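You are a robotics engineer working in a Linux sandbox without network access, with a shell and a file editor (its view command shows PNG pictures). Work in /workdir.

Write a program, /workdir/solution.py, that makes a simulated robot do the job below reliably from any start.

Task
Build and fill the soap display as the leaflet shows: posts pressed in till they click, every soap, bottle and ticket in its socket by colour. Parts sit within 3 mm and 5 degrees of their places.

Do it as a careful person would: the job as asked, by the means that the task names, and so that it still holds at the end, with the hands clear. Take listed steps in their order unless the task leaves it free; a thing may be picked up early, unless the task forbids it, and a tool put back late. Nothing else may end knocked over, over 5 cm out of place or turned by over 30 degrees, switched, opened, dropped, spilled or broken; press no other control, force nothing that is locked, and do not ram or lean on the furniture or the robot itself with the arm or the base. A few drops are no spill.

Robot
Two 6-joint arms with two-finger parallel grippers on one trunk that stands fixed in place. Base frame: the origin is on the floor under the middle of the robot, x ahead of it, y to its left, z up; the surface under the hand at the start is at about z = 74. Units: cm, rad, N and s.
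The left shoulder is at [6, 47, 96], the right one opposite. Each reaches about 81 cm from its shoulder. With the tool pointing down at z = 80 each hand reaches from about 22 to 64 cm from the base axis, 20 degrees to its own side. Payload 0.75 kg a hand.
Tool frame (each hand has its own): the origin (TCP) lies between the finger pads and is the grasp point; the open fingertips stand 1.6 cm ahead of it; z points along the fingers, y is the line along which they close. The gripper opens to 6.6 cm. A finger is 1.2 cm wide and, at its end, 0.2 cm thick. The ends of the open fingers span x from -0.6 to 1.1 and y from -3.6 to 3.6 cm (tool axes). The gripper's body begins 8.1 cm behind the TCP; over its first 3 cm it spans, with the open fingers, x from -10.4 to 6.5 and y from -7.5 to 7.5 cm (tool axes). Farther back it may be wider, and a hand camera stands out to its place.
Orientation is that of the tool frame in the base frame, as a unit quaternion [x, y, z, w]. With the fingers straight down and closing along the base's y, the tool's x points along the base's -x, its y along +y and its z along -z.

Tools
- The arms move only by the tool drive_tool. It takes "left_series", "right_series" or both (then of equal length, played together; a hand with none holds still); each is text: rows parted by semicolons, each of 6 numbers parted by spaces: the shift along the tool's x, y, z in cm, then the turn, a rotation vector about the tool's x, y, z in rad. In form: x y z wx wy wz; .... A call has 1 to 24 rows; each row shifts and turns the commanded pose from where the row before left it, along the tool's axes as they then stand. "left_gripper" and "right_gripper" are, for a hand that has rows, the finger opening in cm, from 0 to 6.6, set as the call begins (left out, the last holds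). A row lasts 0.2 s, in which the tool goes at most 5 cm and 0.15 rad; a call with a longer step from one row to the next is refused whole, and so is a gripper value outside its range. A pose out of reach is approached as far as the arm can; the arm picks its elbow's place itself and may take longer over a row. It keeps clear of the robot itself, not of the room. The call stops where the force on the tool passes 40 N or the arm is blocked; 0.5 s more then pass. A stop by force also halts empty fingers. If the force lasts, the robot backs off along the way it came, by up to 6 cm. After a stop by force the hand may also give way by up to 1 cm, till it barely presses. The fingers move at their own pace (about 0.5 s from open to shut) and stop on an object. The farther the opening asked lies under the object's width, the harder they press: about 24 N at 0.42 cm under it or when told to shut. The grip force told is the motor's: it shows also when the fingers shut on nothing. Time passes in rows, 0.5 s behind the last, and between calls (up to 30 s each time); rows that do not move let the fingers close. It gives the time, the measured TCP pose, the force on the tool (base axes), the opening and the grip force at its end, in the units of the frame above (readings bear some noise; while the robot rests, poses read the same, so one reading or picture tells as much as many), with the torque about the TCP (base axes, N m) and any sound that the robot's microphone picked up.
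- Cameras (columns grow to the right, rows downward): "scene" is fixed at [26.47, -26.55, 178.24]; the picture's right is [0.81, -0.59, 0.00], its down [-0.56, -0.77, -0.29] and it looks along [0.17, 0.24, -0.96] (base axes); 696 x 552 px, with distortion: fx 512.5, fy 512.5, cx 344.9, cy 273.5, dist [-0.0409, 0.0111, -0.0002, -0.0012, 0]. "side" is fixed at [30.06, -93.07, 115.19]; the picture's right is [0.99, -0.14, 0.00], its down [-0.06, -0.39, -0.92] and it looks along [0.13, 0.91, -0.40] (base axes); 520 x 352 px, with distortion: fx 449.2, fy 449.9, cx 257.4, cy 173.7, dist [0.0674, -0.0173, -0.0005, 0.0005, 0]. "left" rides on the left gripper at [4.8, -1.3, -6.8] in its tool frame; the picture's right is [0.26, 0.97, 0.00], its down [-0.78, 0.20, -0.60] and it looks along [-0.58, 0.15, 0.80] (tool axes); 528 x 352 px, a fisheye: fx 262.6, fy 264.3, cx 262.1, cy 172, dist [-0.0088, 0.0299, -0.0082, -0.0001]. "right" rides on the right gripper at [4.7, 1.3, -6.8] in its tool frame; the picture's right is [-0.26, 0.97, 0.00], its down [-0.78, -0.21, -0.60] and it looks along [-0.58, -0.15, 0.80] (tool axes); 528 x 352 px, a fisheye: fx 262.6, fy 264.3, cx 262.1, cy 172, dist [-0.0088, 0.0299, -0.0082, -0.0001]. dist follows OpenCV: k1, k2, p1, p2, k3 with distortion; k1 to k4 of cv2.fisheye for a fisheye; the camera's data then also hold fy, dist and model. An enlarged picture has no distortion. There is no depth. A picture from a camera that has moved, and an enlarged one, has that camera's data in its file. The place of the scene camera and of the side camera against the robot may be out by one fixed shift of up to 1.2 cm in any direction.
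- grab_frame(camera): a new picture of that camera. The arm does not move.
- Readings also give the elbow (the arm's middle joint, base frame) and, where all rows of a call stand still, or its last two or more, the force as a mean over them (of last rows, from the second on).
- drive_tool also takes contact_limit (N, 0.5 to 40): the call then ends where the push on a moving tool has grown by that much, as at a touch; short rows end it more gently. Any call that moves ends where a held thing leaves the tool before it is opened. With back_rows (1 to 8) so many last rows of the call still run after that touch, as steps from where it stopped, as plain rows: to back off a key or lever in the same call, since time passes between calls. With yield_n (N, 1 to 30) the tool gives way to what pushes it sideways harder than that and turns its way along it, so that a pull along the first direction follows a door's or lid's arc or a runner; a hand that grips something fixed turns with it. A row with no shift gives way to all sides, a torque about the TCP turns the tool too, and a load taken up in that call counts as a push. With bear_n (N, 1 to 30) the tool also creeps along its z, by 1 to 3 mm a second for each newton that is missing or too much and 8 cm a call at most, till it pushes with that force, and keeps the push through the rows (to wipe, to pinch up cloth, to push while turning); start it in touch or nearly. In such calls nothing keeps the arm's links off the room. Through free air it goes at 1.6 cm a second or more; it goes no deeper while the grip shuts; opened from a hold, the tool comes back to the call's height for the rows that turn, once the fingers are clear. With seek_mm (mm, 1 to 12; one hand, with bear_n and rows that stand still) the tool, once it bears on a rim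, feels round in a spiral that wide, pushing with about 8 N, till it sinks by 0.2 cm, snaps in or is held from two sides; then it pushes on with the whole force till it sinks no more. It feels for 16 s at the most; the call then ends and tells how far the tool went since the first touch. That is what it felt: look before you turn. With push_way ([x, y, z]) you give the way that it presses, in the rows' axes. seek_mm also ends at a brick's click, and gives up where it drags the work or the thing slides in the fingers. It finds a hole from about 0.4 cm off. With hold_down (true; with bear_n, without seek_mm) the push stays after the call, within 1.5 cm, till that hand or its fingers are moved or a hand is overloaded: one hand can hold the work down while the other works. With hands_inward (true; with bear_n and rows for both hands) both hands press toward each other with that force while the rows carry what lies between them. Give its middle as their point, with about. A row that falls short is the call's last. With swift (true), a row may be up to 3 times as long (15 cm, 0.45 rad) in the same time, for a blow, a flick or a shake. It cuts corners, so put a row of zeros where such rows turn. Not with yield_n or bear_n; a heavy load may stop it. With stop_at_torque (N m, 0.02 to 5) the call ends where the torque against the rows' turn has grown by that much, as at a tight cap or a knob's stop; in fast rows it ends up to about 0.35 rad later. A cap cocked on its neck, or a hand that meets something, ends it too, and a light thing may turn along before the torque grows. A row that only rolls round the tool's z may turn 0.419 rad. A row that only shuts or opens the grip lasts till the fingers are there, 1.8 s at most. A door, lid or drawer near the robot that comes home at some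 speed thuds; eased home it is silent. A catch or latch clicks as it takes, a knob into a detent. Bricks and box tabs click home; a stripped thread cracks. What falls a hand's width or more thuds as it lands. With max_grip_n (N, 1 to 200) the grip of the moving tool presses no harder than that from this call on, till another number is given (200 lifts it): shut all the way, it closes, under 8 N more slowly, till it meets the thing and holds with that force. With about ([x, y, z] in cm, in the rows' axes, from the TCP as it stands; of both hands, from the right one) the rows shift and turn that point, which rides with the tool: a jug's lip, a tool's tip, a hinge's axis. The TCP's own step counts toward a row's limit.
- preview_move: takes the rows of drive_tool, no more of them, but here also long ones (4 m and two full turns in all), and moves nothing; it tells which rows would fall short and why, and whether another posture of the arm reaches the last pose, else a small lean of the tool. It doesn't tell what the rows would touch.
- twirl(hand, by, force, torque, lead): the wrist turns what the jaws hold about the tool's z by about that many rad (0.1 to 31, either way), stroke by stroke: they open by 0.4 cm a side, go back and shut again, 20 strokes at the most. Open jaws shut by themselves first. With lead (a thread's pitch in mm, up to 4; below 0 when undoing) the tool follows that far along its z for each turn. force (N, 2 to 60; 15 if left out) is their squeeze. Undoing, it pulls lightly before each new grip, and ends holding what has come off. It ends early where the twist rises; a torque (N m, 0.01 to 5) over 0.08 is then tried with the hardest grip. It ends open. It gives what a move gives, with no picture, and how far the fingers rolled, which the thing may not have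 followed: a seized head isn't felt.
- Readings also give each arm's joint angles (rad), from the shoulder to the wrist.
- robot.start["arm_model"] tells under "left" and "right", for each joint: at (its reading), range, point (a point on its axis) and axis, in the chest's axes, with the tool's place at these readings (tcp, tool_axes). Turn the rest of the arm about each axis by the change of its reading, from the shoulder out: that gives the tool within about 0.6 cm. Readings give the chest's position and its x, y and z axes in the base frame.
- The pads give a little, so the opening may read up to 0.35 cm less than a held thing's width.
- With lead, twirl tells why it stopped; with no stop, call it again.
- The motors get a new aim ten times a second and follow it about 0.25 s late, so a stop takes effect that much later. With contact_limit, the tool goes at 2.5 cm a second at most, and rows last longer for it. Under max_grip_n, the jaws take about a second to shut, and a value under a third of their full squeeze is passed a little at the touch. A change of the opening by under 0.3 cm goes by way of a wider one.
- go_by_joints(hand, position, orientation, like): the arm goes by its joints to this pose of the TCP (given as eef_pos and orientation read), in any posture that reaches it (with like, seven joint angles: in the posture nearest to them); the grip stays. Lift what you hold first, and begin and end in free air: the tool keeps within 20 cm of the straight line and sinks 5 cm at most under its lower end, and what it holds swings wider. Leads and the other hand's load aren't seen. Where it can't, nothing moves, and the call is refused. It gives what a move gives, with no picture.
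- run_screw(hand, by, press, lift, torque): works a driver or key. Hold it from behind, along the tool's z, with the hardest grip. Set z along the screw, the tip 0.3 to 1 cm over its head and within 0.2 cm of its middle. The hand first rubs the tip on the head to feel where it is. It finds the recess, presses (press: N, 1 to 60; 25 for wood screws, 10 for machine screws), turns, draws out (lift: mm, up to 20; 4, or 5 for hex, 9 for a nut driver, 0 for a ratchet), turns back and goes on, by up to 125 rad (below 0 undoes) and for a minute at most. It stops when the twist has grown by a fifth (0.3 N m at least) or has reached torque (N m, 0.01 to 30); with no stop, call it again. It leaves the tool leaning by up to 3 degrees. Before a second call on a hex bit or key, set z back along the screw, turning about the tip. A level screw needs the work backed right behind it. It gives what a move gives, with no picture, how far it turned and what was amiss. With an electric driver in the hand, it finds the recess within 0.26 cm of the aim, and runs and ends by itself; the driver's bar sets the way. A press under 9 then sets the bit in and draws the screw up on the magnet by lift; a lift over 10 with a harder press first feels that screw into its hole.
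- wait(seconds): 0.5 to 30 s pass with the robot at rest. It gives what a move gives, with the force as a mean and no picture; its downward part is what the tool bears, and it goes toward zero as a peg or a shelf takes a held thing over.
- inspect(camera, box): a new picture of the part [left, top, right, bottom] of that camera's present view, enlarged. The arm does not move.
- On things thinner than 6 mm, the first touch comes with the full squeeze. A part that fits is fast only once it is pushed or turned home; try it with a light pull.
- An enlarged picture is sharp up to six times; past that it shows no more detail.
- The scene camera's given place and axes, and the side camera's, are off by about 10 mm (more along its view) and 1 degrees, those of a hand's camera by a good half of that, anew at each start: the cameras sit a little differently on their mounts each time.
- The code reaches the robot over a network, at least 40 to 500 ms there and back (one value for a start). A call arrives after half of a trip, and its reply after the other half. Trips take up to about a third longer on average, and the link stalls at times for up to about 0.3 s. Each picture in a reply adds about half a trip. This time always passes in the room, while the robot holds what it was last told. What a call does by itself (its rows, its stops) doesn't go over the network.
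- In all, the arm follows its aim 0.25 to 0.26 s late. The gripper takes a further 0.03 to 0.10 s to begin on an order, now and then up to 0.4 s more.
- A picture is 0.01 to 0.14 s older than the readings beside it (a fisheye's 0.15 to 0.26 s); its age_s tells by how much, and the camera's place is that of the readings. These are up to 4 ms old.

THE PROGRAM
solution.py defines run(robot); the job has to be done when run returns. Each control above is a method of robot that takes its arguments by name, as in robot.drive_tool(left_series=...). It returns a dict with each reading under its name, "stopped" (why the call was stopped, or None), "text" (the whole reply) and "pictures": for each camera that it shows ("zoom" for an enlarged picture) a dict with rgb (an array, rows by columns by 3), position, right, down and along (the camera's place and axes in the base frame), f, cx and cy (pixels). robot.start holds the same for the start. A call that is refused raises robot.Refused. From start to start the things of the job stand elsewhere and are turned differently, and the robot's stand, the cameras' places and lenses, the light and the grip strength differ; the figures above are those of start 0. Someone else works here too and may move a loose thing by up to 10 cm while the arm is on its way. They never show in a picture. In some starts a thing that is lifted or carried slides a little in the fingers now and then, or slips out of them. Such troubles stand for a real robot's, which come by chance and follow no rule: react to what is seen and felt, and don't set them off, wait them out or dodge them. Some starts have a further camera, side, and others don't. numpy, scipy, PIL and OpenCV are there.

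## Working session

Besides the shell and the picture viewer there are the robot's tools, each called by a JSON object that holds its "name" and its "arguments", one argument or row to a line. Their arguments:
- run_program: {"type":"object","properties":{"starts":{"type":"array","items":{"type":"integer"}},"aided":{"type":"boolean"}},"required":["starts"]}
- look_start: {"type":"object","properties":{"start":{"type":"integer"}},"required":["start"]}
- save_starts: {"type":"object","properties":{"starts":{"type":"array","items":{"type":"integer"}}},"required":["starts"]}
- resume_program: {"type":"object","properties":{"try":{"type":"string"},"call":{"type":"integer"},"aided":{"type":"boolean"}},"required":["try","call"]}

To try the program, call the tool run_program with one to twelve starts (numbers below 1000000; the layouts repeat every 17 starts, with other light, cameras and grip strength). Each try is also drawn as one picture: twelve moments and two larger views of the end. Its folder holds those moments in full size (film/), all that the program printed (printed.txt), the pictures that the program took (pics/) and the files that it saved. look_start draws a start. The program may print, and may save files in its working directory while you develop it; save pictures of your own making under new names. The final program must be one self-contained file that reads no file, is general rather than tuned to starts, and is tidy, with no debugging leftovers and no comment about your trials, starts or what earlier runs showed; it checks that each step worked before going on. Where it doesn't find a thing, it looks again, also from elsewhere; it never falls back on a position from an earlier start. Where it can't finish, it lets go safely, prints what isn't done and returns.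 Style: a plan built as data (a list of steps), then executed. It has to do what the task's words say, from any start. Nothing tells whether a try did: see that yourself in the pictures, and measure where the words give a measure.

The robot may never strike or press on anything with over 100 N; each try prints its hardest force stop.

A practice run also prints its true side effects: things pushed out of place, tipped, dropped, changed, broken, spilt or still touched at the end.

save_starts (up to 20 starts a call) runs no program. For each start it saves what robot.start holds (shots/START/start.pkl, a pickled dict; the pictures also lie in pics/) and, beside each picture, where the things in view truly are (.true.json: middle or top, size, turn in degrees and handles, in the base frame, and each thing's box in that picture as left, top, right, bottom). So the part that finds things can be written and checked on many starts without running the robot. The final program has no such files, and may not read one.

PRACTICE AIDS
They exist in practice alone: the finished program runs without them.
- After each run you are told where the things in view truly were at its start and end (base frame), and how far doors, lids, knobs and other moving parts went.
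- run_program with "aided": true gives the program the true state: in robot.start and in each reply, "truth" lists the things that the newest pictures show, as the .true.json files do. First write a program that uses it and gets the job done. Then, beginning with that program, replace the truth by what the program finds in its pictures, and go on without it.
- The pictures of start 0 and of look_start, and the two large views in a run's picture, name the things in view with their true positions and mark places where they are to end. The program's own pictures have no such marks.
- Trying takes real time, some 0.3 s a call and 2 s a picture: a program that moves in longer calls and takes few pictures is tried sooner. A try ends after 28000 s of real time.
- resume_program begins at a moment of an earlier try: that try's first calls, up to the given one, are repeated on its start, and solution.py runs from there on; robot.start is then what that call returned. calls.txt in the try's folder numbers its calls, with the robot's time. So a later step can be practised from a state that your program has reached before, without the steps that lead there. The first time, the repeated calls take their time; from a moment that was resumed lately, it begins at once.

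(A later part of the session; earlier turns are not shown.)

```bash
cd /workdir && cat src/a_geom.py src/b_kin.py src/c_parts.py src/c_zpar.py
```

```text
import contextlib
import copy
import itertools
import math
from collections import Counter, namedtuple

import cv2
import numpy as np
from scipy.optimize import least_squares
from scipy.sparse.csgraph import dijkstra
from scipy.spatial.transform import Rotation

cv2.setNumThreads(1)

# ---------------------------------------------------------------- geometry (cm, rad)

EX, EY, EZ = np.eye(3)
CORNERS = np.array(list(itertools.product((-1, 1), repeat=3)), float)


def unit(v):
    v = np.asarray(v, float)
    return v / np.maximum(np.linalg.norm(v, axis=-1, keepdims=True), 1e-12)


def norm(v):
    return float(np.linalg.norm(v))


def rot(vector):
    return cv2.Rodrigues(np.asarray(vector, float))[0]


def rotvec(R):
    return Rotation.from_matrix(R).as_rotvec()


def about(axis, angles):
    """Rotations about the axis number 0, 1 or 2."""
    i, j = (axis + 1) % 3, (axis + 2) % 3
    R = np.zeros((*np.shape(angles), 3, 3))
    R[..., axis, axis] = 1
    R[..., i, i] = R[..., j, j] = np.cos(angles)
    R[..., j, i] = np.sin(angles)
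    R[..., i, j] = -R[..., j, i]
    return R


def about_y(angles):
    return about(1, angles)


def about_z(angles):
    return about(2, angles)


def pose(p=(0, 0, 0), R=np.eye(3)):
    T = np.zeros((*np.broadcast_shapes(np.shape(p)[:-1], np.shape(R)[:-2]), 4, 4))
    T[..., :3, :3], T[..., :3, 3], T[..., 3, 3] = R, p, 1
    return T


def inv(T):
    return np.linalg.inv(T)


def apply(T, points):
    return np.asarray(points, float) @ T[:3, :3].T + T[:3, 3]


def shifted(T, by):
    return pose(T[..., :3, 3] + by, T[..., :3, :3])


def turned(T, vector, centre):
    """T turned by a rotation vector about a point, both in the outer frame."""
    R = rot(vector)
    return pose(centre + R @ (T[:3, 3] - centre), R @ T[:3, :3])


def nudged(T, step):
    """T shifted by step[:3] and turned about its own origin by step[3:], in outer axes."""
    return pose(T[:3, 3] + step[:3], rot(step[3:]) @ T[:3, :3])


def gap(A, B):
    """The step that nudges A to B."""
    turn = rotvec(B[..., :3, :3] @ np.swapaxes(A[..., :3, :3], -1, -2))
    return np.concatenate([B[..., :3, 3] - A[..., :3, 3], turn], -1)


def squared_up(R):
    """R tilted till the one of its axes that is nearest to the vertical is vertical."""
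    up = R[:, np.abs(R[2]).argmax()]
    axis = np.cross(up * np.sign(up[2]), EZ)
    return rot(unit(axis) * math.asin(norm(axis))) @ R


def wrap(angle, period=2 * math.pi):
    return (angle + period / 2) % period - period / 2


def heading(v):
    return math.atan2(v[1], v[0])


def excess(value, free, unit_cost):
    """A cost that is nothing up to `free` and grows squarely from there, through 1 at `unit_cost`."""
    return np.maximum((value - free) / (unit_cost - free), 0) ** 2


def box(x, y, z):
    """The pose and half sizes of the box that spans three ranges."""
    low, high = np.array([x, y, z], float).T
    return pose((low + high) / 2), np.abs(high - low) / 2


def stacked(boxes):
    return np.array([T for T, _ in boxes]), np.array([half for _, half in boxes])


def clearance(poses, halves, obstacles, cap=3.0):
    """For each row of box poses, a lower bound of the distance to the nearest of the stacked obstacles."""
    A, a = poses.reshape(-1, 4, 4), np.broadcast_to(halves, (*poses.shape[:-2], 3)).reshape(-1, 3)
    B, b = obstacles
    span_a, span_b = (np.einsum("nij,nj->ni", np.abs(T[:, :3, :3]), half) for T, half in ((A, a), (B, b)))
    near = np.ones((len(A), len(B)), bool)
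    for k in range(3):
        near &= np.abs(A[:, k, 3, None] - B[:, k, 3]) < span_a[:, k, None] + span_b[:, k] + cap
    least = np.full(len(A), float(cap))
    pairs = np.argwhere(near)
    for start in range(0, len(pairs), 20000):
        i, j = pairs[start:start + 20000].T
        for crossed in (False, True):
            P, Q = A[i, :3, :3], B[j, :3, :3]
            axes = np.concatenate([P, Q], 2).transpose(0, 2, 1)
            if crossed:
                across = np.cross(axes[:, :3, None], axes[:, None, 3:]).reshape(-1, 9, 3)
                axes = np.concatenate([axes, unit(across + 1e-7 * EZ)], 1)
            apart = (np.abs(axes @ (B[j, :3, 3:] - A[i, :3, 3:])) - np.abs(axes @ P) @ a[i, :, None]
                     - np.abs(axes @ Q) @ b[j, :, None]).max((1, 2))
            i, j, apart = i[apart < cap], j[apart < cap], apart[apart < cap]
        np.minimum.at(least, i, apart)
    return least.reshape(poses.shape[:-2]).min(-1)


# ---------------------------------------------------------------- arm kinematics

JOINTS = [0, 1, 3, 4, 5, 6]  # the third of the seven readings is a locked joint


class Chain:
    """Waist, shoulder, elbow and a roll-pitch-roll wrist, sized from the robot's own arm model."""

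    def __init__(self, model, chest):
        points = np.array(model["point"], float)[JOINTS]
        at = np.array(model["at"], float)[JOINTS]
        self.limits = np.array(model["range"], float)[JOINTS]
        mirror = float(np.sign(model["axis"][0][2]))
        self.signs = np.array([mirror, 1, 1, mirror, 1, mirror])
        self.zero = np.zeros(6)
        self.root = chest @ pose(points[1])
        upper = about_z(-mirror * at[0]) @ (points[2] - points[1])
        self.upper = norm(upper)
        self.crook = math.atan2(upper[0], upper[2]) - at[1]
        self.fore = norm(points[4] - points[2])
        self.hand = norm(np.array(model["tcp"]) - points[4])

    def with_errors(self, errors):
        """The same chain with six offsets to its joint readings and six to its mounting."""
        chain = copy.copy(self)
        chain.zero, chain.root = errors[:6], nudged(self.root, errors[6:12])
        return chain

    def frames(self, q):
        """The poses of the upper arm at the shoulder, the forearm at the elbow, and the tool."""
        q = np.moveaxis((q + self.zero) * self.signs, -1, 0)
        waist, shoulder = self.root[:3, :3] @ about_z(q[0]), self.root[:3, 3]
        upper = waist @ about_y(q[1] + self.crook)
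        fore = waist @ about_y(q[1] + q[2]) @ about_z(q[3])
        tool = fore @ about_y(q[4]) @ about_z(q[5])
        elbow = shoulder + self.upper * upper[..., 2]
        tcp = elbow + self.fore * fore[..., 2] + self.hand * tool[..., 2]
        return pose(shoulder, upper), pose(elbow, fore), pose(tcp, tool)

    def forward(self, q):
        return self.frames(q)[2]

    def axes(self, q):
        """The tool pose, a point on each joint's axis, and the axes."""
        upper, fore, tool = self.frames(q)
        points = np.array([upper[:3, 3]] * 2 + [fore[:3, 3]] + [apply(tool, -self.hand * EZ)] * 3)
        axes = np.array([self.root[:3, 2], upper[:3, 1], upper[:3, 1], fore[:3, 2], fore[:3, 1], tool[:3, 2]])
        return tool, points, axes * self.signs[:, None]

    def jacobian(self, q):
        tool, points, axes = self.axes(q)
        return np.vstack([np.cross(axes, tool[:3, 3] - points).T, axes.T])

    def weight(self, q):
        """The torque (N m) that the arm's own weight puts on each joint."""
        tool, points, axes = self.axes(q)
        masses = ((0.9, points[2], 2), (0.5, points[3], 3), (0.8, apply(tool, (-1, 0, -10)), 6))
        return sum(0.0981 * mass * np.sum(np.cross(EZ, centre - points) * axes, 1) * (np.arange(6) < joints)
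                   for mass, centre, joints in masses)

    def postures(self, T):
        """Both joint sets, wrist flipped and not, for each tool pose; the arm is straight where it falls short."""
        T = inv(self.root) @ T
        x, y, z = np.moveaxis(T[..., :3, 3] - self.hand * T[..., :3, 2], -1, 0)
        cosine = (x * x + y * y + z * z - self.upper ** 2 - self.fore ** 2) / (2 * self.upper * self.fore)
        waist, bend = np.arctan2(y, x), np.arccos(np.clip(cosine, -1, 1))
        lean = np.arctan2(np.hypot(x, y), z) - np.arctan2(self.fore * np.sin(bend), self.upper + self.fore * np.cos(bend))
        W = about_y(-lean - bend) @ about_z(-waist) @ T[..., :3, :3]
        pitch = np.arccos(np.clip(W[..., 2, 2], -1, 1))
        first, last = np.arctan2(W[..., 1, 2], W[..., 0, 2]), np.arctan2(W[..., 2, 1], -W[..., 2, 0])
        both = [np.stack([waist, lean - self.crook, bend + self.crook, wrap(first + flip), sign * pitch, wrap(last + flip)], -1)
                for flip, sign in ((0, 1), (math.pi, -1))]
        return np.stack(both, -2) * self.signs - self.zero

    def nearest(self, T, q):
        return min(self.postures(T), key=lambda other: norm(other - q))

    def room(self, q):
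        """How far the joints are from their limits and the elbow from straight."""
        room = np.minimum(q - self.limits[:, 0], self.limits[:, 1] - q).min(-1)
        return np.minimum(room, q[..., 2] - self.crook - 0.25)

    def strain(self, q):
        """The cost of working in a posture: stretched out, near a limit, or with a straight wrist."""
        room, pitch = self.room(q), np.minimum(np.abs(q[..., 4]), np.abs(q[..., 4] + self.zero[4]))
        cost = excess(q[..., 2] - self.crook, 1.3, 0.6) + excess(room, 0.4, 0.18) + excess(pitch, 0.7, 0.35)
        return np.where((room > 0.1) & (pitch > 0.2), cost, np.inf)


def finger_boxes(opening):
    """The fingers as flights of steps: x range, inner and outer face, z range."""
    steps = (((-0.7, 1.1), 0.0, 0.5, (0.8, 1.6)), ((-1.0, 1.1), 0.0, 0.75, (0.1, 0.8)), ((-1.3, 1.1), 0.0, 1.05, (-0.6, 0.1)),
             ((-1.7, 1.3), 0.1, 1.6, (-1.5, -0.6)), ((-2.5, 1.8), 0.2, 2.5, (-3.2, -1.5)), ((-3.3, 2.3), 0.3, 2.8, (-8.1, -3.2)))
    return [box(x, (side * (opening / 2 + inner), side * (opening / 2 + outer)), z)
            for x, inner, outer, z in steps for side in (-1, 1)]


def finger_hulls(opening):
    """Two boxes round both fingers together."""
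    return [box((-1.7, 1.3), (-opening / 2 - 1.6, opening / 2 + 1.6), (-1.5, 1.6)),
            box((-3.3, 2.3), (-opening / 2 - 2.8, opening / 2 + 2.8), (-8.1, -1.5))]


PALM_BOXES = [box((-4.4, 2.8), (-7.7, 7.7), (-11.6, -7.9)), box((-3.6, 3.3), (-3.1, 3.1), (-23.0, -11.6)),
              box((-12.2, -3.6), (-2.7, 2.7), (-15.0, -9.2))]
CAMERA_BOX = box((2.8, 6.8), (-2.9, 2.9), (-11.0, -6.3))
FOREARM_BOX, UPPER_ARM_BOX = box((-3.5, 3.5), (-4.2, 4.2), (-3, 30)), box((-4, 6), (-5, 5), (0, 33))


def hand_boxes(opening):
    return finger_boxes(opening) + PALM_BOXES + [CAMERA_BOX]


# ---------------------------------------------------------------- the kit

TABLE = 74.0


class Shape:
    """A rigid part: solid blocks, and points along its edges with the two faces that meet there."""

    def __init__(self, spacing):
        self.spacing = spacing
        self.blocks = []
        self.drums = []
        self.hulls = []
        self.edges = np.zeros((0, 10))

    def edge(self, a, b, face, other, rim=False):
        count = max(3, int(norm(b - a) / self.spacing))
        points = a + np.outer((np.arange(count) + 0.8) / (count + 0.6), b - a)
        self.edges = np.vstack([self.edges, np.c_[points, np.tile([*face, *other, rim], (count, 1))]])

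    def block(self, middle, size, joined=()):
        """A box; `joined` lists its faces (axis, sign) that lie against another block."""
        middle, half = np.array(middle, float), np.array(size) / 2
        self.blocks.append((middle, half))
        self.hulls.append((middle + CORNERS * half, None))
        E = np.eye(3)
        for k, s, t in itertools.product(range(3), (-1, 1), (-1, 1)):
            i, j = (k + 1) % 3, (k + 2) % 3
            if (i, s) not in joined and (j, t) not in joined:
                centre = middle + (s * E[i] + t * E[j]) * half
                self.edge(centre - E[k] * half, centre + E[k] * half, s * E[i], t * E[j])
        return self

    def erase(self, middle, size):
        """Drop the edge points where two blocks meet flush."""
        self.edges = self.edges[np.any(np.abs(self.edges[:, :3] - middle) > np.array(size) / 2, axis=1)]

    def pocket(self, middle, size):
        half = np.array([*size, 0]) / 2
        for out, along in ((EX, EY), (-EX, EY), (EY, EX), (-EY, EX)):
            self.edge(middle + (out - along) * half, middle + (out + along) * half, EZ, -out, rim=True)

    def ring(self, middle, radius, face, rim):
        for a in np.linspace(0, 2 * math.pi, 24, endpoint=False):
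            out = about_z(a)[:, 0]
            self.edges = np.vstack([self.edges, [*(middle + radius * out), *face, *(-out if rim else out), rim]])

    def drum(self, low, high, radius, paint=None):
        self.drums.append((low, high, radius, paint))
        self.blocks.append((EZ * (low + high) / 2, np.array([0.9 * radius, 0.9 * radius, (high - low) / 2])))
        circle = radius * np.array([about_z(a)[:, 0] for a in np.arange(12) * math.pi / 6])
        self.hulls.append((np.vstack([circle + low * EZ, circle + high * EZ]), paint))
        return self


# The base's frame lies in its top face, x to the right and y to the back; parts have theirs in their foot.
SUPPORT_SLOTS = [(-12.3, 2.6), (12.3, 2.6)]
POST_HOLES = [(-8.0, 6.6), (8.0, 6.6)]
COLUMNS = [-11.2, -5.6, 0.0, 5.6, 11.2]
SOAP_ROW, TICKET_ROW = -2.9, -6.7
BOTTLE_WELLS = [-8.1, -2.7, 2.7, 8.1]


def kit():
    base = Shape(0.8).block((0, 0, -1.1), (29.0, 16.4, 2.2))
    for (sx, sy), (px, py) in zip(SUPPORT_SLOTS, POST_HOLES):
        base.pocket((sx, sy, 0), (1.28, 3.28))
        base.pocket((px, py, 0), (1.28, 1.06))
    for x in COLUMNS:
        base.pocket((x, SOAP_ROW, 0), (4.16, 2.76))
        base.pocket((x, TICKET_ROW, 0), (3.4, 0.6))
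    shelf = Shape(0.7).block((0, 0, 0.9), (28.4, 5.2, 1.8))
    for x, _ in SUPPORT_SLOTS:
        shelf.pocket((x, 0, 1.8), (1.32, 3.32))
    for x in BOTTLE_WELLS:
        shelf.ring((x, 0, 1.8), 1.68, EZ, rim=True)
    support = Shape(0.3).block((0, 0, 2.75), (1.2, 5.2, 5.5))
    support.block((0, 0, -0.55), (1.2, 3.2, 1.1), joined=[(2, 1)]).block((0, 0, 6.05), (1.2, 3.2, 1.1), joined=[(2, -1)])
    support.erase((0, 0, 2.75), (2.0, 3.2, 5.6))
    post = Shape(0.4).block((0, 0, 9.65), (1.6, 1.4, 19.3)).block((0, 0, -0.6), (1.2, 1.0, 1.2), joined=[(2, 1)])
    post.erase((0, 0, 19.3), (2.0, 2.0, 0.1))
    for y in (-0.525, 0.525):
        post.block((0, y, 20.4), (1.6, 0.35, 2.2), joined=[(2, -1)])
    bottle = Shape(0.3).drum(0, 6.6, 1.6).drum(7.6, 9.2, 1.05, "teal")
    for height, radius, face in ((0.08, 1.55, -EZ), (7.6, 1.05, -EZ), (9.2, 1.05, EZ)):
        bottle.ring(height * EZ, radius, face, rim=False)
    leaflet = Shape(1.5).block((0, 0.1, 14.85), (42.0, 0.2, 29.7))
    return {"base": base, "shelf": shelf, "support": support, "post": post, "bottle": bottle, "leaflet": leaflet,
            "header": Shape(0.6).block((0, 0, 3.5), (22.0, 0.6, 7.0)),
            "soap": Shape(0.35).block((0, 0, 3.3), (4.0, 2.6, 6.6)),
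            "ticket": Shape(0.2).block((0, 0, 1.7), (3.3, 0.5, 3.4)),
            "rack": Shape(0.8).block((0, 0, 0.7), (18.4, 5.2, 1.4)),
            "stand": Shape(0.8).block((0, 0, 1.0), (12.0, 3.2, 2.0))}


SHAPES = kit()


class Thing:
    def __init__(self, kind, paint, T=None):
        self.kind, self.paint, self.T = kind, paint, T
        self.shape = SHAPES[kind]
        self.paints = [own or paint for _, own in self.shape.hulls]

    def __repr__(self):
        return f"{self.paint} {self.kind}"

    def boxes(self, T=None):
        T = self.T if T is None else T
        return [(T @ pose(middle), half) for middle, half in self.shape.blocks]

    def corners(self, T=None):
        return np.vstack([apply(frame, CORNERS * half) for frame, half in self.boxes(T)])

    def middle(self):
        return apply(self.T, self.shape.blocks[0][0])

    def resting(self, R, xy, level=TABLE):
        """The pose in which it lies, turned by R, with its middle over xy."""
        lowest = min((points @ R[2]).min() for points, _ in self.shape.hulls)
        return pose([*(xy[:2] - R[:2] @ self.shape.blocks[0][0]), level - lowest], R)
PAR = dict(floor=0.0, sheen=0.6, caution=0.008, lead=0.06, vs=0.15, vt=0.003, vcaution=0.008, y=0.05, guesses=((0, 0.15, 0.03), (0.7, 0.8, 0.12)))
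```

```bash
cd /workdir && cat src/d_vision.py src/e_survey.py
```

```text
# ---------------------------------------------------------------- pictures

# hue and its tolerance (degrees), least and most saturation, all measured against the grey table
PAINTS = {"wood": (33, 16, 0.22, 0.92), "orange": (36, 8, 0.76, 3.0), "yellow": (53, 9, 0.62, 3.0),
          "green": (115, 28, 0.2, 1.0), "teal": (182, 14, 0.3, 3.0), "blue": (210, 14, 0.33, 3.0),
          "purple": (274, 25, 0.22, 1.2), "pink": (-12, 22, 0.2, 0.9)}
OPPONENT = np.array([[2, -1, -1] / np.sqrt(6), [0, 1, -1] / np.sqrt(2), [1 / 3] * 3], np.float32)


def ramp(x, middle, width):
    return np.clip((x - middle) / width + 0.5, 0, 1)


def likeness(colours, paint, slack=1.0):
    """How much colours (relative to the table's) look like a paint, from 0 to 1; more slack allows for shade."""
    a, b, light = np.moveaxis(np.log(colours) @ OPPONENT.T, -1, 0)
    saturation = np.hypot(a, b)
    if paint == "white":
        return ramp(saturation, 0.24, -0.1) * ramp(light, -0.75 * slack, 0.3)
    if paint == "dark":
        return ramp(saturation, 0.26, -0.1) * ramp(light, -0.45, -0.2)
    if paint == "black":
        return ramp(saturation, 0.26, -0.1) * ramp(light, -1.15, -0.3)
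    hue, tolerance, least, most = PAINTS[paint]
    off = np.abs(wrap(np.degrees(np.arctan2(b, a)) - hue, 360))
    return ramp(off, tolerance * slack, -7) * ramp(saturation, least / slack ** 0.6, 0.12) * ramp(saturation, most, -0.15)


def commonest_grey(pixels):
    pixels = pixels.reshape(-1, 3) + 4.0
    saturation = np.linalg.norm(np.log(pixels) @ OPPONENT[:2].T, axis=1)
    pixels = pixels[saturation <= max(0.3, np.percentile(saturation, 10))]
    return np.median(pixels[pixels.sum(1) >= np.median(pixels.sum(1))], axis=0)


class View:
    """A picture with its camera, whose pose T is refined as things are recognised in it."""

    def __init__(self, picture, grey=None):
        self.rgb = np.asarray(picture["rgb"])
        axes = np.c_[picture["right"], picture["down"], picture["along"]]
        self.T = pose(picture["position"], Rotation.from_matrix(axes).as_matrix())
        self.f = np.array([picture["f"], picture.get("fy", picture["f"])], float)
        self.centre = np.array([picture["cx"], picture["cy"]], float)
        self.k = np.array(picture.get("dist", np.zeros(5)), float)
        self.fisheye = picture.get("model") == "fisheye"
        self.size = np.array(self.rgb.shape[1::-1])
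        self.grey = commonest_grey(cv2.blur(self.rgb, (5, 5))[::4, ::4]) if grey is None else grey
        self.colours = (cv2.GaussianBlur(self.rgb.astype(np.float32), (0, 0), 0.7) + 4) / np.float32(self.grey)
        self.hidden_by = []

    def distort(self, xy):
        k, r2 = self.k, np.sum(xy * xy, -1, keepdims=True)
        if self.fisheye:
            r = np.sqrt(r2) + 1e-9
            t = np.arctan(r)
            return xy / r * t * np.polyval([*k[3::-1], 1], t * t)
        r2 = np.minimum(r2, 2.0)
        return xy * np.polyval([k[4], k[1], k[0], 1], r2) + 2 * xy * (xy @ k[[3, 2]])[..., None] + r2 * k[[3, 2]]

    def project(self, points):
        local = (np.asarray(points, float) - self.T[:3, 3]) @ self.T[:3, :3]
        return self.distort(local[..., :2] / np.maximum(local[..., 2:], 1e-3)) * self.f + self.centre

    def rays(self, pixels):
        wanted = (np.asarray(pixels, float) - self.centre) / self.f
        xy = wanted.copy()
        for _ in range(20):
            xy += wanted - self.distort(xy)
        return unit(np.concatenate([xy, np.ones_like(xy[..., :1])], -1)) @ self.T[:3, :3].T

    def on_level(self, pixels, z):
        rays = self.rays(pixels)
        return self.T[:3, 3] + rays * (z - self.T[2, 3]) / rays[..., 2:]

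    def shows(self, pixels, margin=3):
        return np.all((pixels > margin) & (pixels < self.size - 1 - margin), axis=-1)

    def frame_round(self, points, shape):
        """The box, a sixth of `shape` at least, to enlarge for a closer look at some points."""
        pixels = self.project(points)
        half = np.ones(2) * shape / 2 * np.clip(((np.ptp(pixels, axis=0) + 16) / shape).max(), 1 / 6, 1)
        middle = np.clip((pixels.max(0) + pixels.min(0)) / 2, half, self.size - half)
        return [int(v) for v in np.r_[middle - half, middle + half]]

    def sample(self, pixels, image=None):
        image = self.colours if image is None else image
        return cv2.remap(image, pixels.astype(np.float32), None, cv2.INTER_LINEAR, borderMode=cv2.BORDER_REPLICATE)


def blocked(eye, points, boxes):
    """Which points are hidden from the eye by any of the boxes."""
    hit = np.zeros(len(points), bool)
    for T, half in boxes:
        start = (eye - T[:3, 3]) @ T[:3, :3]
        way = (points - eye) @ T[:3, :3] + 1e-9
        a, b = (-half - start) / way, (half - start) / way
        enter, leave = np.minimum(a, b).max(1), np.maximum(a, b).min(1)
        hit |= (enter < leave) & (enter < 1) & (enter > 0)
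    return hit


OUTLINE, CREASE, RIM = 0, 1, 2


class Contour:
    """The points of a thing's edges that a view should show, and the picture's evidence across them."""

    def __init__(self, view, thing, boxes):
        self.view, self.thing = view, thing
        eye = apply(inv(thing.T), view.T[:3, 3])
        E = thing.shape.edges
        points, one, two = E[:, :3], E[:, 3:6], E[:, 6:9]
        sight = unit(eye - points)
        first, second = np.sum(sight * one, 1), np.sum(sight * two, 1)
        rim = E[:, 9] > 0
        keep = np.where(rim, first > 0.15, np.maximum(first, second) > 0.08)
        inward = np.where((rim | (first > second))[:, None], -two, -one)
        sort = np.where(rim, RIM, np.where(np.minimum(first, second) > 0.02, CREASE, OUTLINE))
        facing = np.where(sort == CREASE, np.minimum(first, second), np.maximum(first, second))
        rows = [np.c_[points, np.cross(one, two), inward, sort, facing][keep]]
        for (low, high, radius, _), side in itertools.product(thing.shape.drums, (-1, 1)):
            out = about_z(heading(eye) + side * math.acos(min(1, radius / norm(eye[:2]))))[:, 0]
            for z in np.arange(low + 0.3, high - 0.2, thing.shape.spacing):
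                rows.append([[*(radius * out + z * EZ), *EZ, *-out, OUTLINE, 1]])
        rows = np.vstack(rows)
        world = apply(thing.T, rows[:, :3])
        pixels = view.project(world)
        along = view.project(apply(thing.T, rows[:, :3] + 0.01 * rows[:, 3:6])) - pixels
        inside = view.project(apply(thing.T, rows[:, :3] + 0.01 * rows[:, 6:9])) - pixels
        normals = unit(along[:, ::-1] * [1, -1])
        normals *= -np.sign(np.sum(normals * inside, 1, keepdims=True) + 1e-12)
        shortened = np.linalg.norm(np.cross(rows[:, 3:6], unit(eye - rows[:, :3])), axis=1)
        keep = np.diff(np.rint(np.cumsum(shortened)), prepend=0) > 0
        keep &= view.shows(pixels) & ((world - view.T[:3, 3]) @ view.T[:3, 2] > 1)
        keep[keep] = ~blocked(view.T[:3, 3], world[keep], boxes)
        self.points, self.pixels, self.normals = rows[keep, :3], pixels[keep], normals[keep]
        self.sort, self.paints = rows[keep, 9], np.full(len(self.points), thing.paint, object)
        self.sheen = PAR["floor"] + PAR["sheen"] * ramp(rows[keep, 10:], 0.45, -0.3)  # a face seen aslant mirrors other colours
        for low, _, _, paint in thing.shape.drums[1:]:
            self.paints[self.points[:, 2] >= low] = paint

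    def scan(self, reach):
        """Score each offset along each normal as the place of the edge."""
        self.reach = reach = int(reach)
        offsets = np.arange(-reach - 3, reach + 4)
        line = self.pixels[:, None] + offsets[:, None] * self.normals[:, None]
        side = 1.5 * (self.normals[:, ::-1] * [1, -1])[:, None]
        colours = sum(self.view.sample(line + k * side) for k in (-1, 0, 1)) / 3
        step = colours[:, 4:-2] - colours[:, 2:-4]
        self.slope = np.linalg.norm(step, axis=2)
        contrast = self.slope / (np.linalg.norm(colours[:, 3:-3], axis=2) + 0.25)
        own, shaded = np.zeros((2, *colours.shape[:2]), np.float32)
        for paint in set(self.paints):
            rows = self.paints == paint
            own[rows], shaded[rows] = likeness(colours[rows], paint), likeness(colours[rows], paint, 1.7)
        either = np.maximum(np.maximum(own, 0.7 * shaded), self.sheen)
        inner, outer = np.maximum(either[:, :-6], either[:, 1:-5]), np.minimum(own[:, 6:], own[:, 5:-1])
        sort = self.sort[:, None]
        distinct = np.where(np.isin(self.paints, ("white", "wood")), 0.4, 0.9)[:, None]
        weight = np.where(sort == OUTLINE, 1 - distinct * outer, np.where(sort == CREASE, 0.6 * np.minimum(either[:, 6:], either[:, 5:-1]), step.sum(2) < 0))
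        finger = np.where(sort == RIM, 0, 0.7 * likeness(colours[:, 6:], "black"))
        strength = np.clip(contrast - 0.012, 0, None)
        self.score = strength / (strength + 0.06) * inner * weight * (1 - finger)
        return self

    def pick(self, count=3):
        """Keep the best few edge candidates of each point, to a fraction of a pixel."""
        before, at, after = self.slope[:, :-2], self.slope[:, 1:-1], self.slope[:, 2:]
        score = np.where((at > before) & (at >= after), self.score[:, 1:-1], 0)
        place = np.arange(1 - self.reach, self.reach) + np.clip(
            0.5 * (after - before) / np.maximum(2 * at - before - after, 1e-6), -0.5, 0.5)
        best = np.argsort(-score, axis=1)[:, :count]
        self.offsets, self.weights = np.take_along_axis(place, best, 1), np.take_along_axis(score, best, 1)
        return self

    def moved(self):
        """The points' present places, their offsets from where they were scanned, and its gradient."""
        world = apply(self.thing.T, self.points)
        nearby = world + np.vstack([np.zeros(3), 0.01 * np.eye(3)])[:, None]
        offsets = np.sum((self.view.project(nearby) - self.pixels) * self.normals, -1)
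        return world, offsets[0], (offsets[1:] - offsets[0]).T / 0.01

    def match(self, offset, blur):
        """Each point's miss to its likeliest candidate, and the belief in that match."""
        miss = self.offsets - offset[:, None]
        belief = self.weights ** 2 * np.exp(-0.5 * (miss / blur) ** 2)
        total = belief.sum(1)
        return (belief * miss).sum(1) / (total + 1e-9), total / (total + 0.04)


def contours(views, things, around):
    found = []
    for thing in things:
        boxes = [(T, half * (0.72, 0.72, 0.97) if other is thing and thing.shape.drums else half - 0.03)
                 for other in around for T, half in other.boxes()]
        found += [Contour(view, thing, boxes + view.hidden_by) for view in views]
    return [c for c in found if len(c.points) > 2]


def leverage(lever):
    """The matrix that turns a small step of a body into that of a point of it."""
    return np.block([[np.eye(3), np.cross(np.eye(3), lever).T], [np.zeros((3, 3)), np.eye(3)]])


def spread(shift, turn, frame=np.eye(4), origin=None):
    """The covariance of a pose at `origin` that may shift and turn by so much along and about a frame's axes."""
    M = leverage(np.zeros(3) if origin is None else origin - frame[:3, 3]) @ np.kron(np.eye(2), frame[:3, :3])
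    return M * np.r_[np.broadcast_to(shift, 3), np.broadcast_to(turn, 3)] ** 2 @ M.T


def twist_rows(world, gradient, origin):
    return np.c_[gradient, np.cross(world - origin, gradient)]


def search(body, covariance, found, caution=0.002):
    """Move a view or thing to the pose within its uncertainty that lays most contour on edges."""
    if not found:
        return
    sign = -1 if isinstance(body, View) else 1
    root = np.linalg.cholesky(covariance)
    J = np.vstack([sign * twist_rows(*c.moved()[::2], body.T[:3, 3]) for c in found]) @ root
    reach = int(np.clip(3 * np.percentile(np.linalg.norm(J, axis=1), 80), 6, 90))
    every = 1 + len(J) // 350
    score = np.vstack([c.scan(reach).score for c in found]).astype(np.float32)[::every]
    J = J[::every]
    random, rows = np.random.default_rng(0), np.arange(len(J))
    tries, width = np.zeros((1, 6)), 1.2
    for count in (2500, 1000, 800, 600):
        blur = max(1, int(reach * width / 14))
        soft = cv2.blur(cv2.dilate(score, np.ones((1, 2 * blur - 1))), (2 * blur + 1, 1))
        soft[:, [0, -1]] = 0
        tries = np.vstack([tries, tries[random.integers(len(tries), size=count)] + width * random.normal(size=(count, 6))])
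        columns = np.clip(tries @ J.T + reach + 0.5, 0, 2 * reach).astype(int)
        merit = soft[rows, columns].mean(1) - caution * (1 + 40 / len(J)) * np.sum(tries ** 2, 1)
        tries, width = tries[np.argsort(-merit)[:12]], width * 0.4
    body.T = nudged(body.T, root @ tries[0])


class Fit:
    """Adjusts views and things, each within its covariance, till the things' edges lie on the pictures'.

    A body with a carrier is held to its prior pose relative to that carrier.
    """

    def __init__(self, views, things, free, around, priors=None, carriers=None, reaches=(8, 4)):
        self.slots = {body: slice(6 * i, 6 * i + 6) for i, body in enumerate(free)}
        priors, carriers = {body: (priors or {}).get(body, body.T) for body in free}, carriers or {}
        stiffness = {body: np.linalg.inv(covariance) for body, covariance in free.items()}
        for reach in reaches:
            self.contours = [c.scan(reach).pick() for c in contours(views, things, around)]
            for blur in np.geomspace(reach / 2.5, max(0.7, reach / 7), 4):
                H, pull = np.zeros((6 * len(free),) * 2), np.zeros(6 * len(free))
                for body, slot in self.slots.items():
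                    J, prior, carrier = np.eye(len(pull))[slot], priors[body], carriers.get(body)
                    if carrier:
                        prior = carrier.T @ inv(priors[carrier]) @ prior
                        J[:, self.slots[carrier]] = -leverage(body.T[:3, 3] - carrier.T[:3, 3])
                    H += J.T @ stiffness[body] @ J
                    pull += J.T @ stiffness[body] @ gap(body.T, prior)
                for c in self.contours:
                    world, offset, gradient = c.moved()
                    c.miss, c.belief = c.match(offset, blur)
                    J = np.zeros((len(world), len(pull)))
                    for body, sign in ((c.view, -1), (c.thing, 1)):
                        if body in free:
                            J[:, self.slots[body]] = sign * twist_rows(world, gradient, body.T[:3, 3])
                    weighted = J.T * c.belief / (blur ** 2 + 0.02 ** 2 * np.sum(gradient ** 2, 1))
                    H += weighted @ J
                    pull += weighted @ c.miss
                self.covariance = np.linalg.inv(H)
                step = self.covariance @ pull
                for body, slot in self.slots.items():
                    body.T = nudged(body.T, step[slot])

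    def support(self, *bodies):
        """The share and the number of the contour points of these things or views that found an edge."""
        beliefs = [c.belief for c in self.contours if all(b is c.thing or b is c.view for b in bodies)]
        found = np.concatenate(beliefs + [np.zeros(1)]) > 0.4
        return found.mean(), int(found.sum())

    def best_share(self, thing):
        """The share of a thing's contour that found an edge in the view which bears it out best."""
        return max([np.sum(c.belief > 0.4) / (len(c.belief) + 4) for c in self.contours if c.thing is thing], default=0)

    def doubt(self, body):
        return self.covariance[self.slots[body], self.slots[body]]


# ---------------------------------------------------------------- finding things from above

UPRIGHT, ON_FACE, ON_SIDE, UPTURNED = np.eye(3), rot(EX * math.pi / 2), rot(EY * math.pi / 2), rot(EX * math.pi)


def paint_on(image, view, thing, T, value=None, offset=0, shrink=1):
    """Draw a thing's silhouette; without a value, each of its hulls gets its own number."""
    hulls = [apply(T, points) for points, _ in thing.shape.hulls]
    for i in np.argsort([-norm(hull.mean(0) - view.T[:3, 3]) for hull in hulls]):
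        pixels = (view.project(hulls[i]) + 0.5) / shrink - 0.5 - offset
        cv2.fillConvexPoly(image, cv2.convexHull(np.int32(8 * pixels)), int(i + 1) if value is None else value, shift=3)


def disc(radius):
    return cv2.getStructuringElement(cv2.MORPH_ELLIPSE, (2 * int(radius) + 1,) * 2)


class Overview(View):
    """The fixed camera's pictures joined into one that looks straight down from the same place."""

    SCALE = 9  # pixels to a cm of table
    FAR_LEFT, EXTENT = np.array([115.0, 80.0]), (150, 104)

    def __init__(self, views):
        eye = views[0].T[:3, 3]
        f, centre = self.SCALE * (eye[2] - TABLE), self.SCALE * (self.FAR_LEFT - eye[:2])
        columns, rows = np.meshgrid(*(np.arange(self.SCALE * n) / self.SCALE for n in self.EXTENT))
        self.x, self.y = np.float32(self.FAR_LEFT[0] - rows), np.float32(self.FAR_LEFT[1] - columns)
        points = np.dstack([self.x, self.y, np.full(rows.shape, TABLE)])[1::3, 1::3]
        rgb = np.zeros((*rows.shape, 3), np.uint8)
        for view in views:
            pixels = cv2.resize(view.project(points), None, fx=3, fy=3)
            seen = view.shows(pixels, 1)
            rgb[seen] = view.sample(pixels, view.rgb)[seen]
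        self.seen = rgb.any(2)
        middle = (np.abs(self.x - 50) < 20) & (np.abs(self.y) < 35) & self.seen
        super().__init__({"rgb": rgb, "position": eye, "right": -EY, "down": -EX, "along": -EZ,
                          "f": f, "cx": centre[1], "cy": centre[0]}, commonest_grey(rgb[middle][::7]))
        self.maps = {}

    def evidence(self, paint):
        if paint not in self.maps:
            self.maps[paint] = np.float32(likeness(self.colours, paint))
            if paint == "white":
                self.maps[paint] *= ramp(np.log(self.colours[..., 0]), 0.17, 0.3)
        return self.maps[paint]

    def covered(self, things, by=0.2):
        mask = np.zeros(self.seen.shape, np.uint8)
        for thing in things:
            paint_on(mask, self, thing, thing.T, 1)
        return cv2.dilate(mask, disc(by * self.SCALE)) > 0

    def clutter(self, where):
        """Boxes round whatever else stands in a part of the picture."""
        a, b, light = np.moveaxis(np.log(self.colours) @ OPPONENT.T, -1, 0)
        odd = np.uint8(where & ((np.hypot(a, b) > 0.25) | (light < -0.55) | (light > 0.25)))
        odd = cv2.morphologyEx(cv2.morphologyEx(odd, cv2.MORPH_CLOSE, disc(4)), cv2.MORPH_OPEN, disc(9))
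        boxes = []
        for outline in cv2.findContours(odd, cv2.RETR_EXTERNAL, cv2.CHAIN_APPROX_SIMPLE)[0]:
            middle, size, turn = cv2.minAreaRect(np.float32(self.on_level(outline[:, 0], TABLE + 1)[:, :2]))
            boxes.append((pose([*middle, TABLE + 2.5], about_z(math.radians(turn))), np.array([*size, 5]) / 2))
        return boxes

    def match(self, thing, rests, where, count=3):
        """The best poses (score, T) of a thing's silhouette on its paint, given its ways (R, level) to rest."""
        paints = thing.paints
        size = np.sort(2 * thing.shape.blocks[0][1])
        shrink = 6 if size[1] > 20 else 3 if size[2] > 10 and size[1] > 3 else 2 if size[2] > 4 else 1
        maps = {paint: cv2.resize(self.evidence(paint) * where, None, fx=1 / shrink, fy=1 / shrink,
                                  interpolation=cv2.INTER_AREA) for paint in set(paints)}
        blobs = cv2.morphologyEx(np.uint8(self.evidence(paints[-1]) * where > 0.5), cv2.MORPH_CLOSE, disc(3))
        stats = cv2.connectedComponentsWithStats(blobs)[2][1:]
        area = stats[:, 4] / self.SCALE ** 2
        stats = stats[(area > min(0.3 * size[0], 0.06 * size[1]) * size[2]) & (area < 7 * size[1] * size[2])]
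        found = []
        for left, top, width, height, _ in stats[np.argsort(-stats[:, 4])[:10]]:
            centre = np.array([left + width / 2, top + height / 2])
            for R, level in rests:
                xy = self.on_level(centre, level + np.abs(R[2]) @ thing.shape.blocks[0][1])
                round_one = thing.shape.drums and R[2, 2] > 0.9
                poses = [thing.resting(about_z(yaw) @ R, xy, level)
                         for yaw in np.arange(0, 0.01 if round_one else 2 * math.pi, 1.1 / min(size[2], 25))]
                found.append(max((self.slide(thing, T, paints, maps, shrink, np.array([width, height]) / 2 + 40)
                                  for T in poses), key=lambda f: f[0]))
        return sorted(found, key=lambda f: -f[0])[:count]

    def slide(self, thing, T, paints, maps, shrink, reach):
        pixels = self.project(apply(T, np.vstack([points for points, _ in thing.shape.hulls]))) / shrink
        corner = np.floor(pixels.min(0)) - 5
        labels = np.zeros(np.int32(pixels.max(0) + 7 - corner)[::-1], np.uint8)
        paint_on(labels, self, thing, T, None, corner, shrink)
        reach = np.int32(reach / shrink)
        score = 0
        for paint, image in maps.items():
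            inside = np.float32(np.isin(labels, [i + 1 for i, p in enumerate(paints) if p == paint]))
            around = cv2.dilate(inside, disc(4)) - inside
            window = cv2.warpAffine(image, np.c_[np.eye(2), reach - corner], tuple(labels.shape[::-1] + 2 * reach),
                                    flags=cv2.INTER_NEAREST)
            share = 1 if len(maps) == 1 else 0.3 if paint == thing.paint else 0.7
            score += share * cv2.matchTemplate(window, inside / (inside.sum() + 1) - around / (around.sum() + 1), cv2.TM_CCORR)
        _, best, _, place = cv2.minMaxLoc(score)
        middle = apply(T, thing.shape.blocks[0][0])
        return best, shifted(T, self.on_level(self.project(middle) + shrink * (place - reach), middle[2]) - middle)
```

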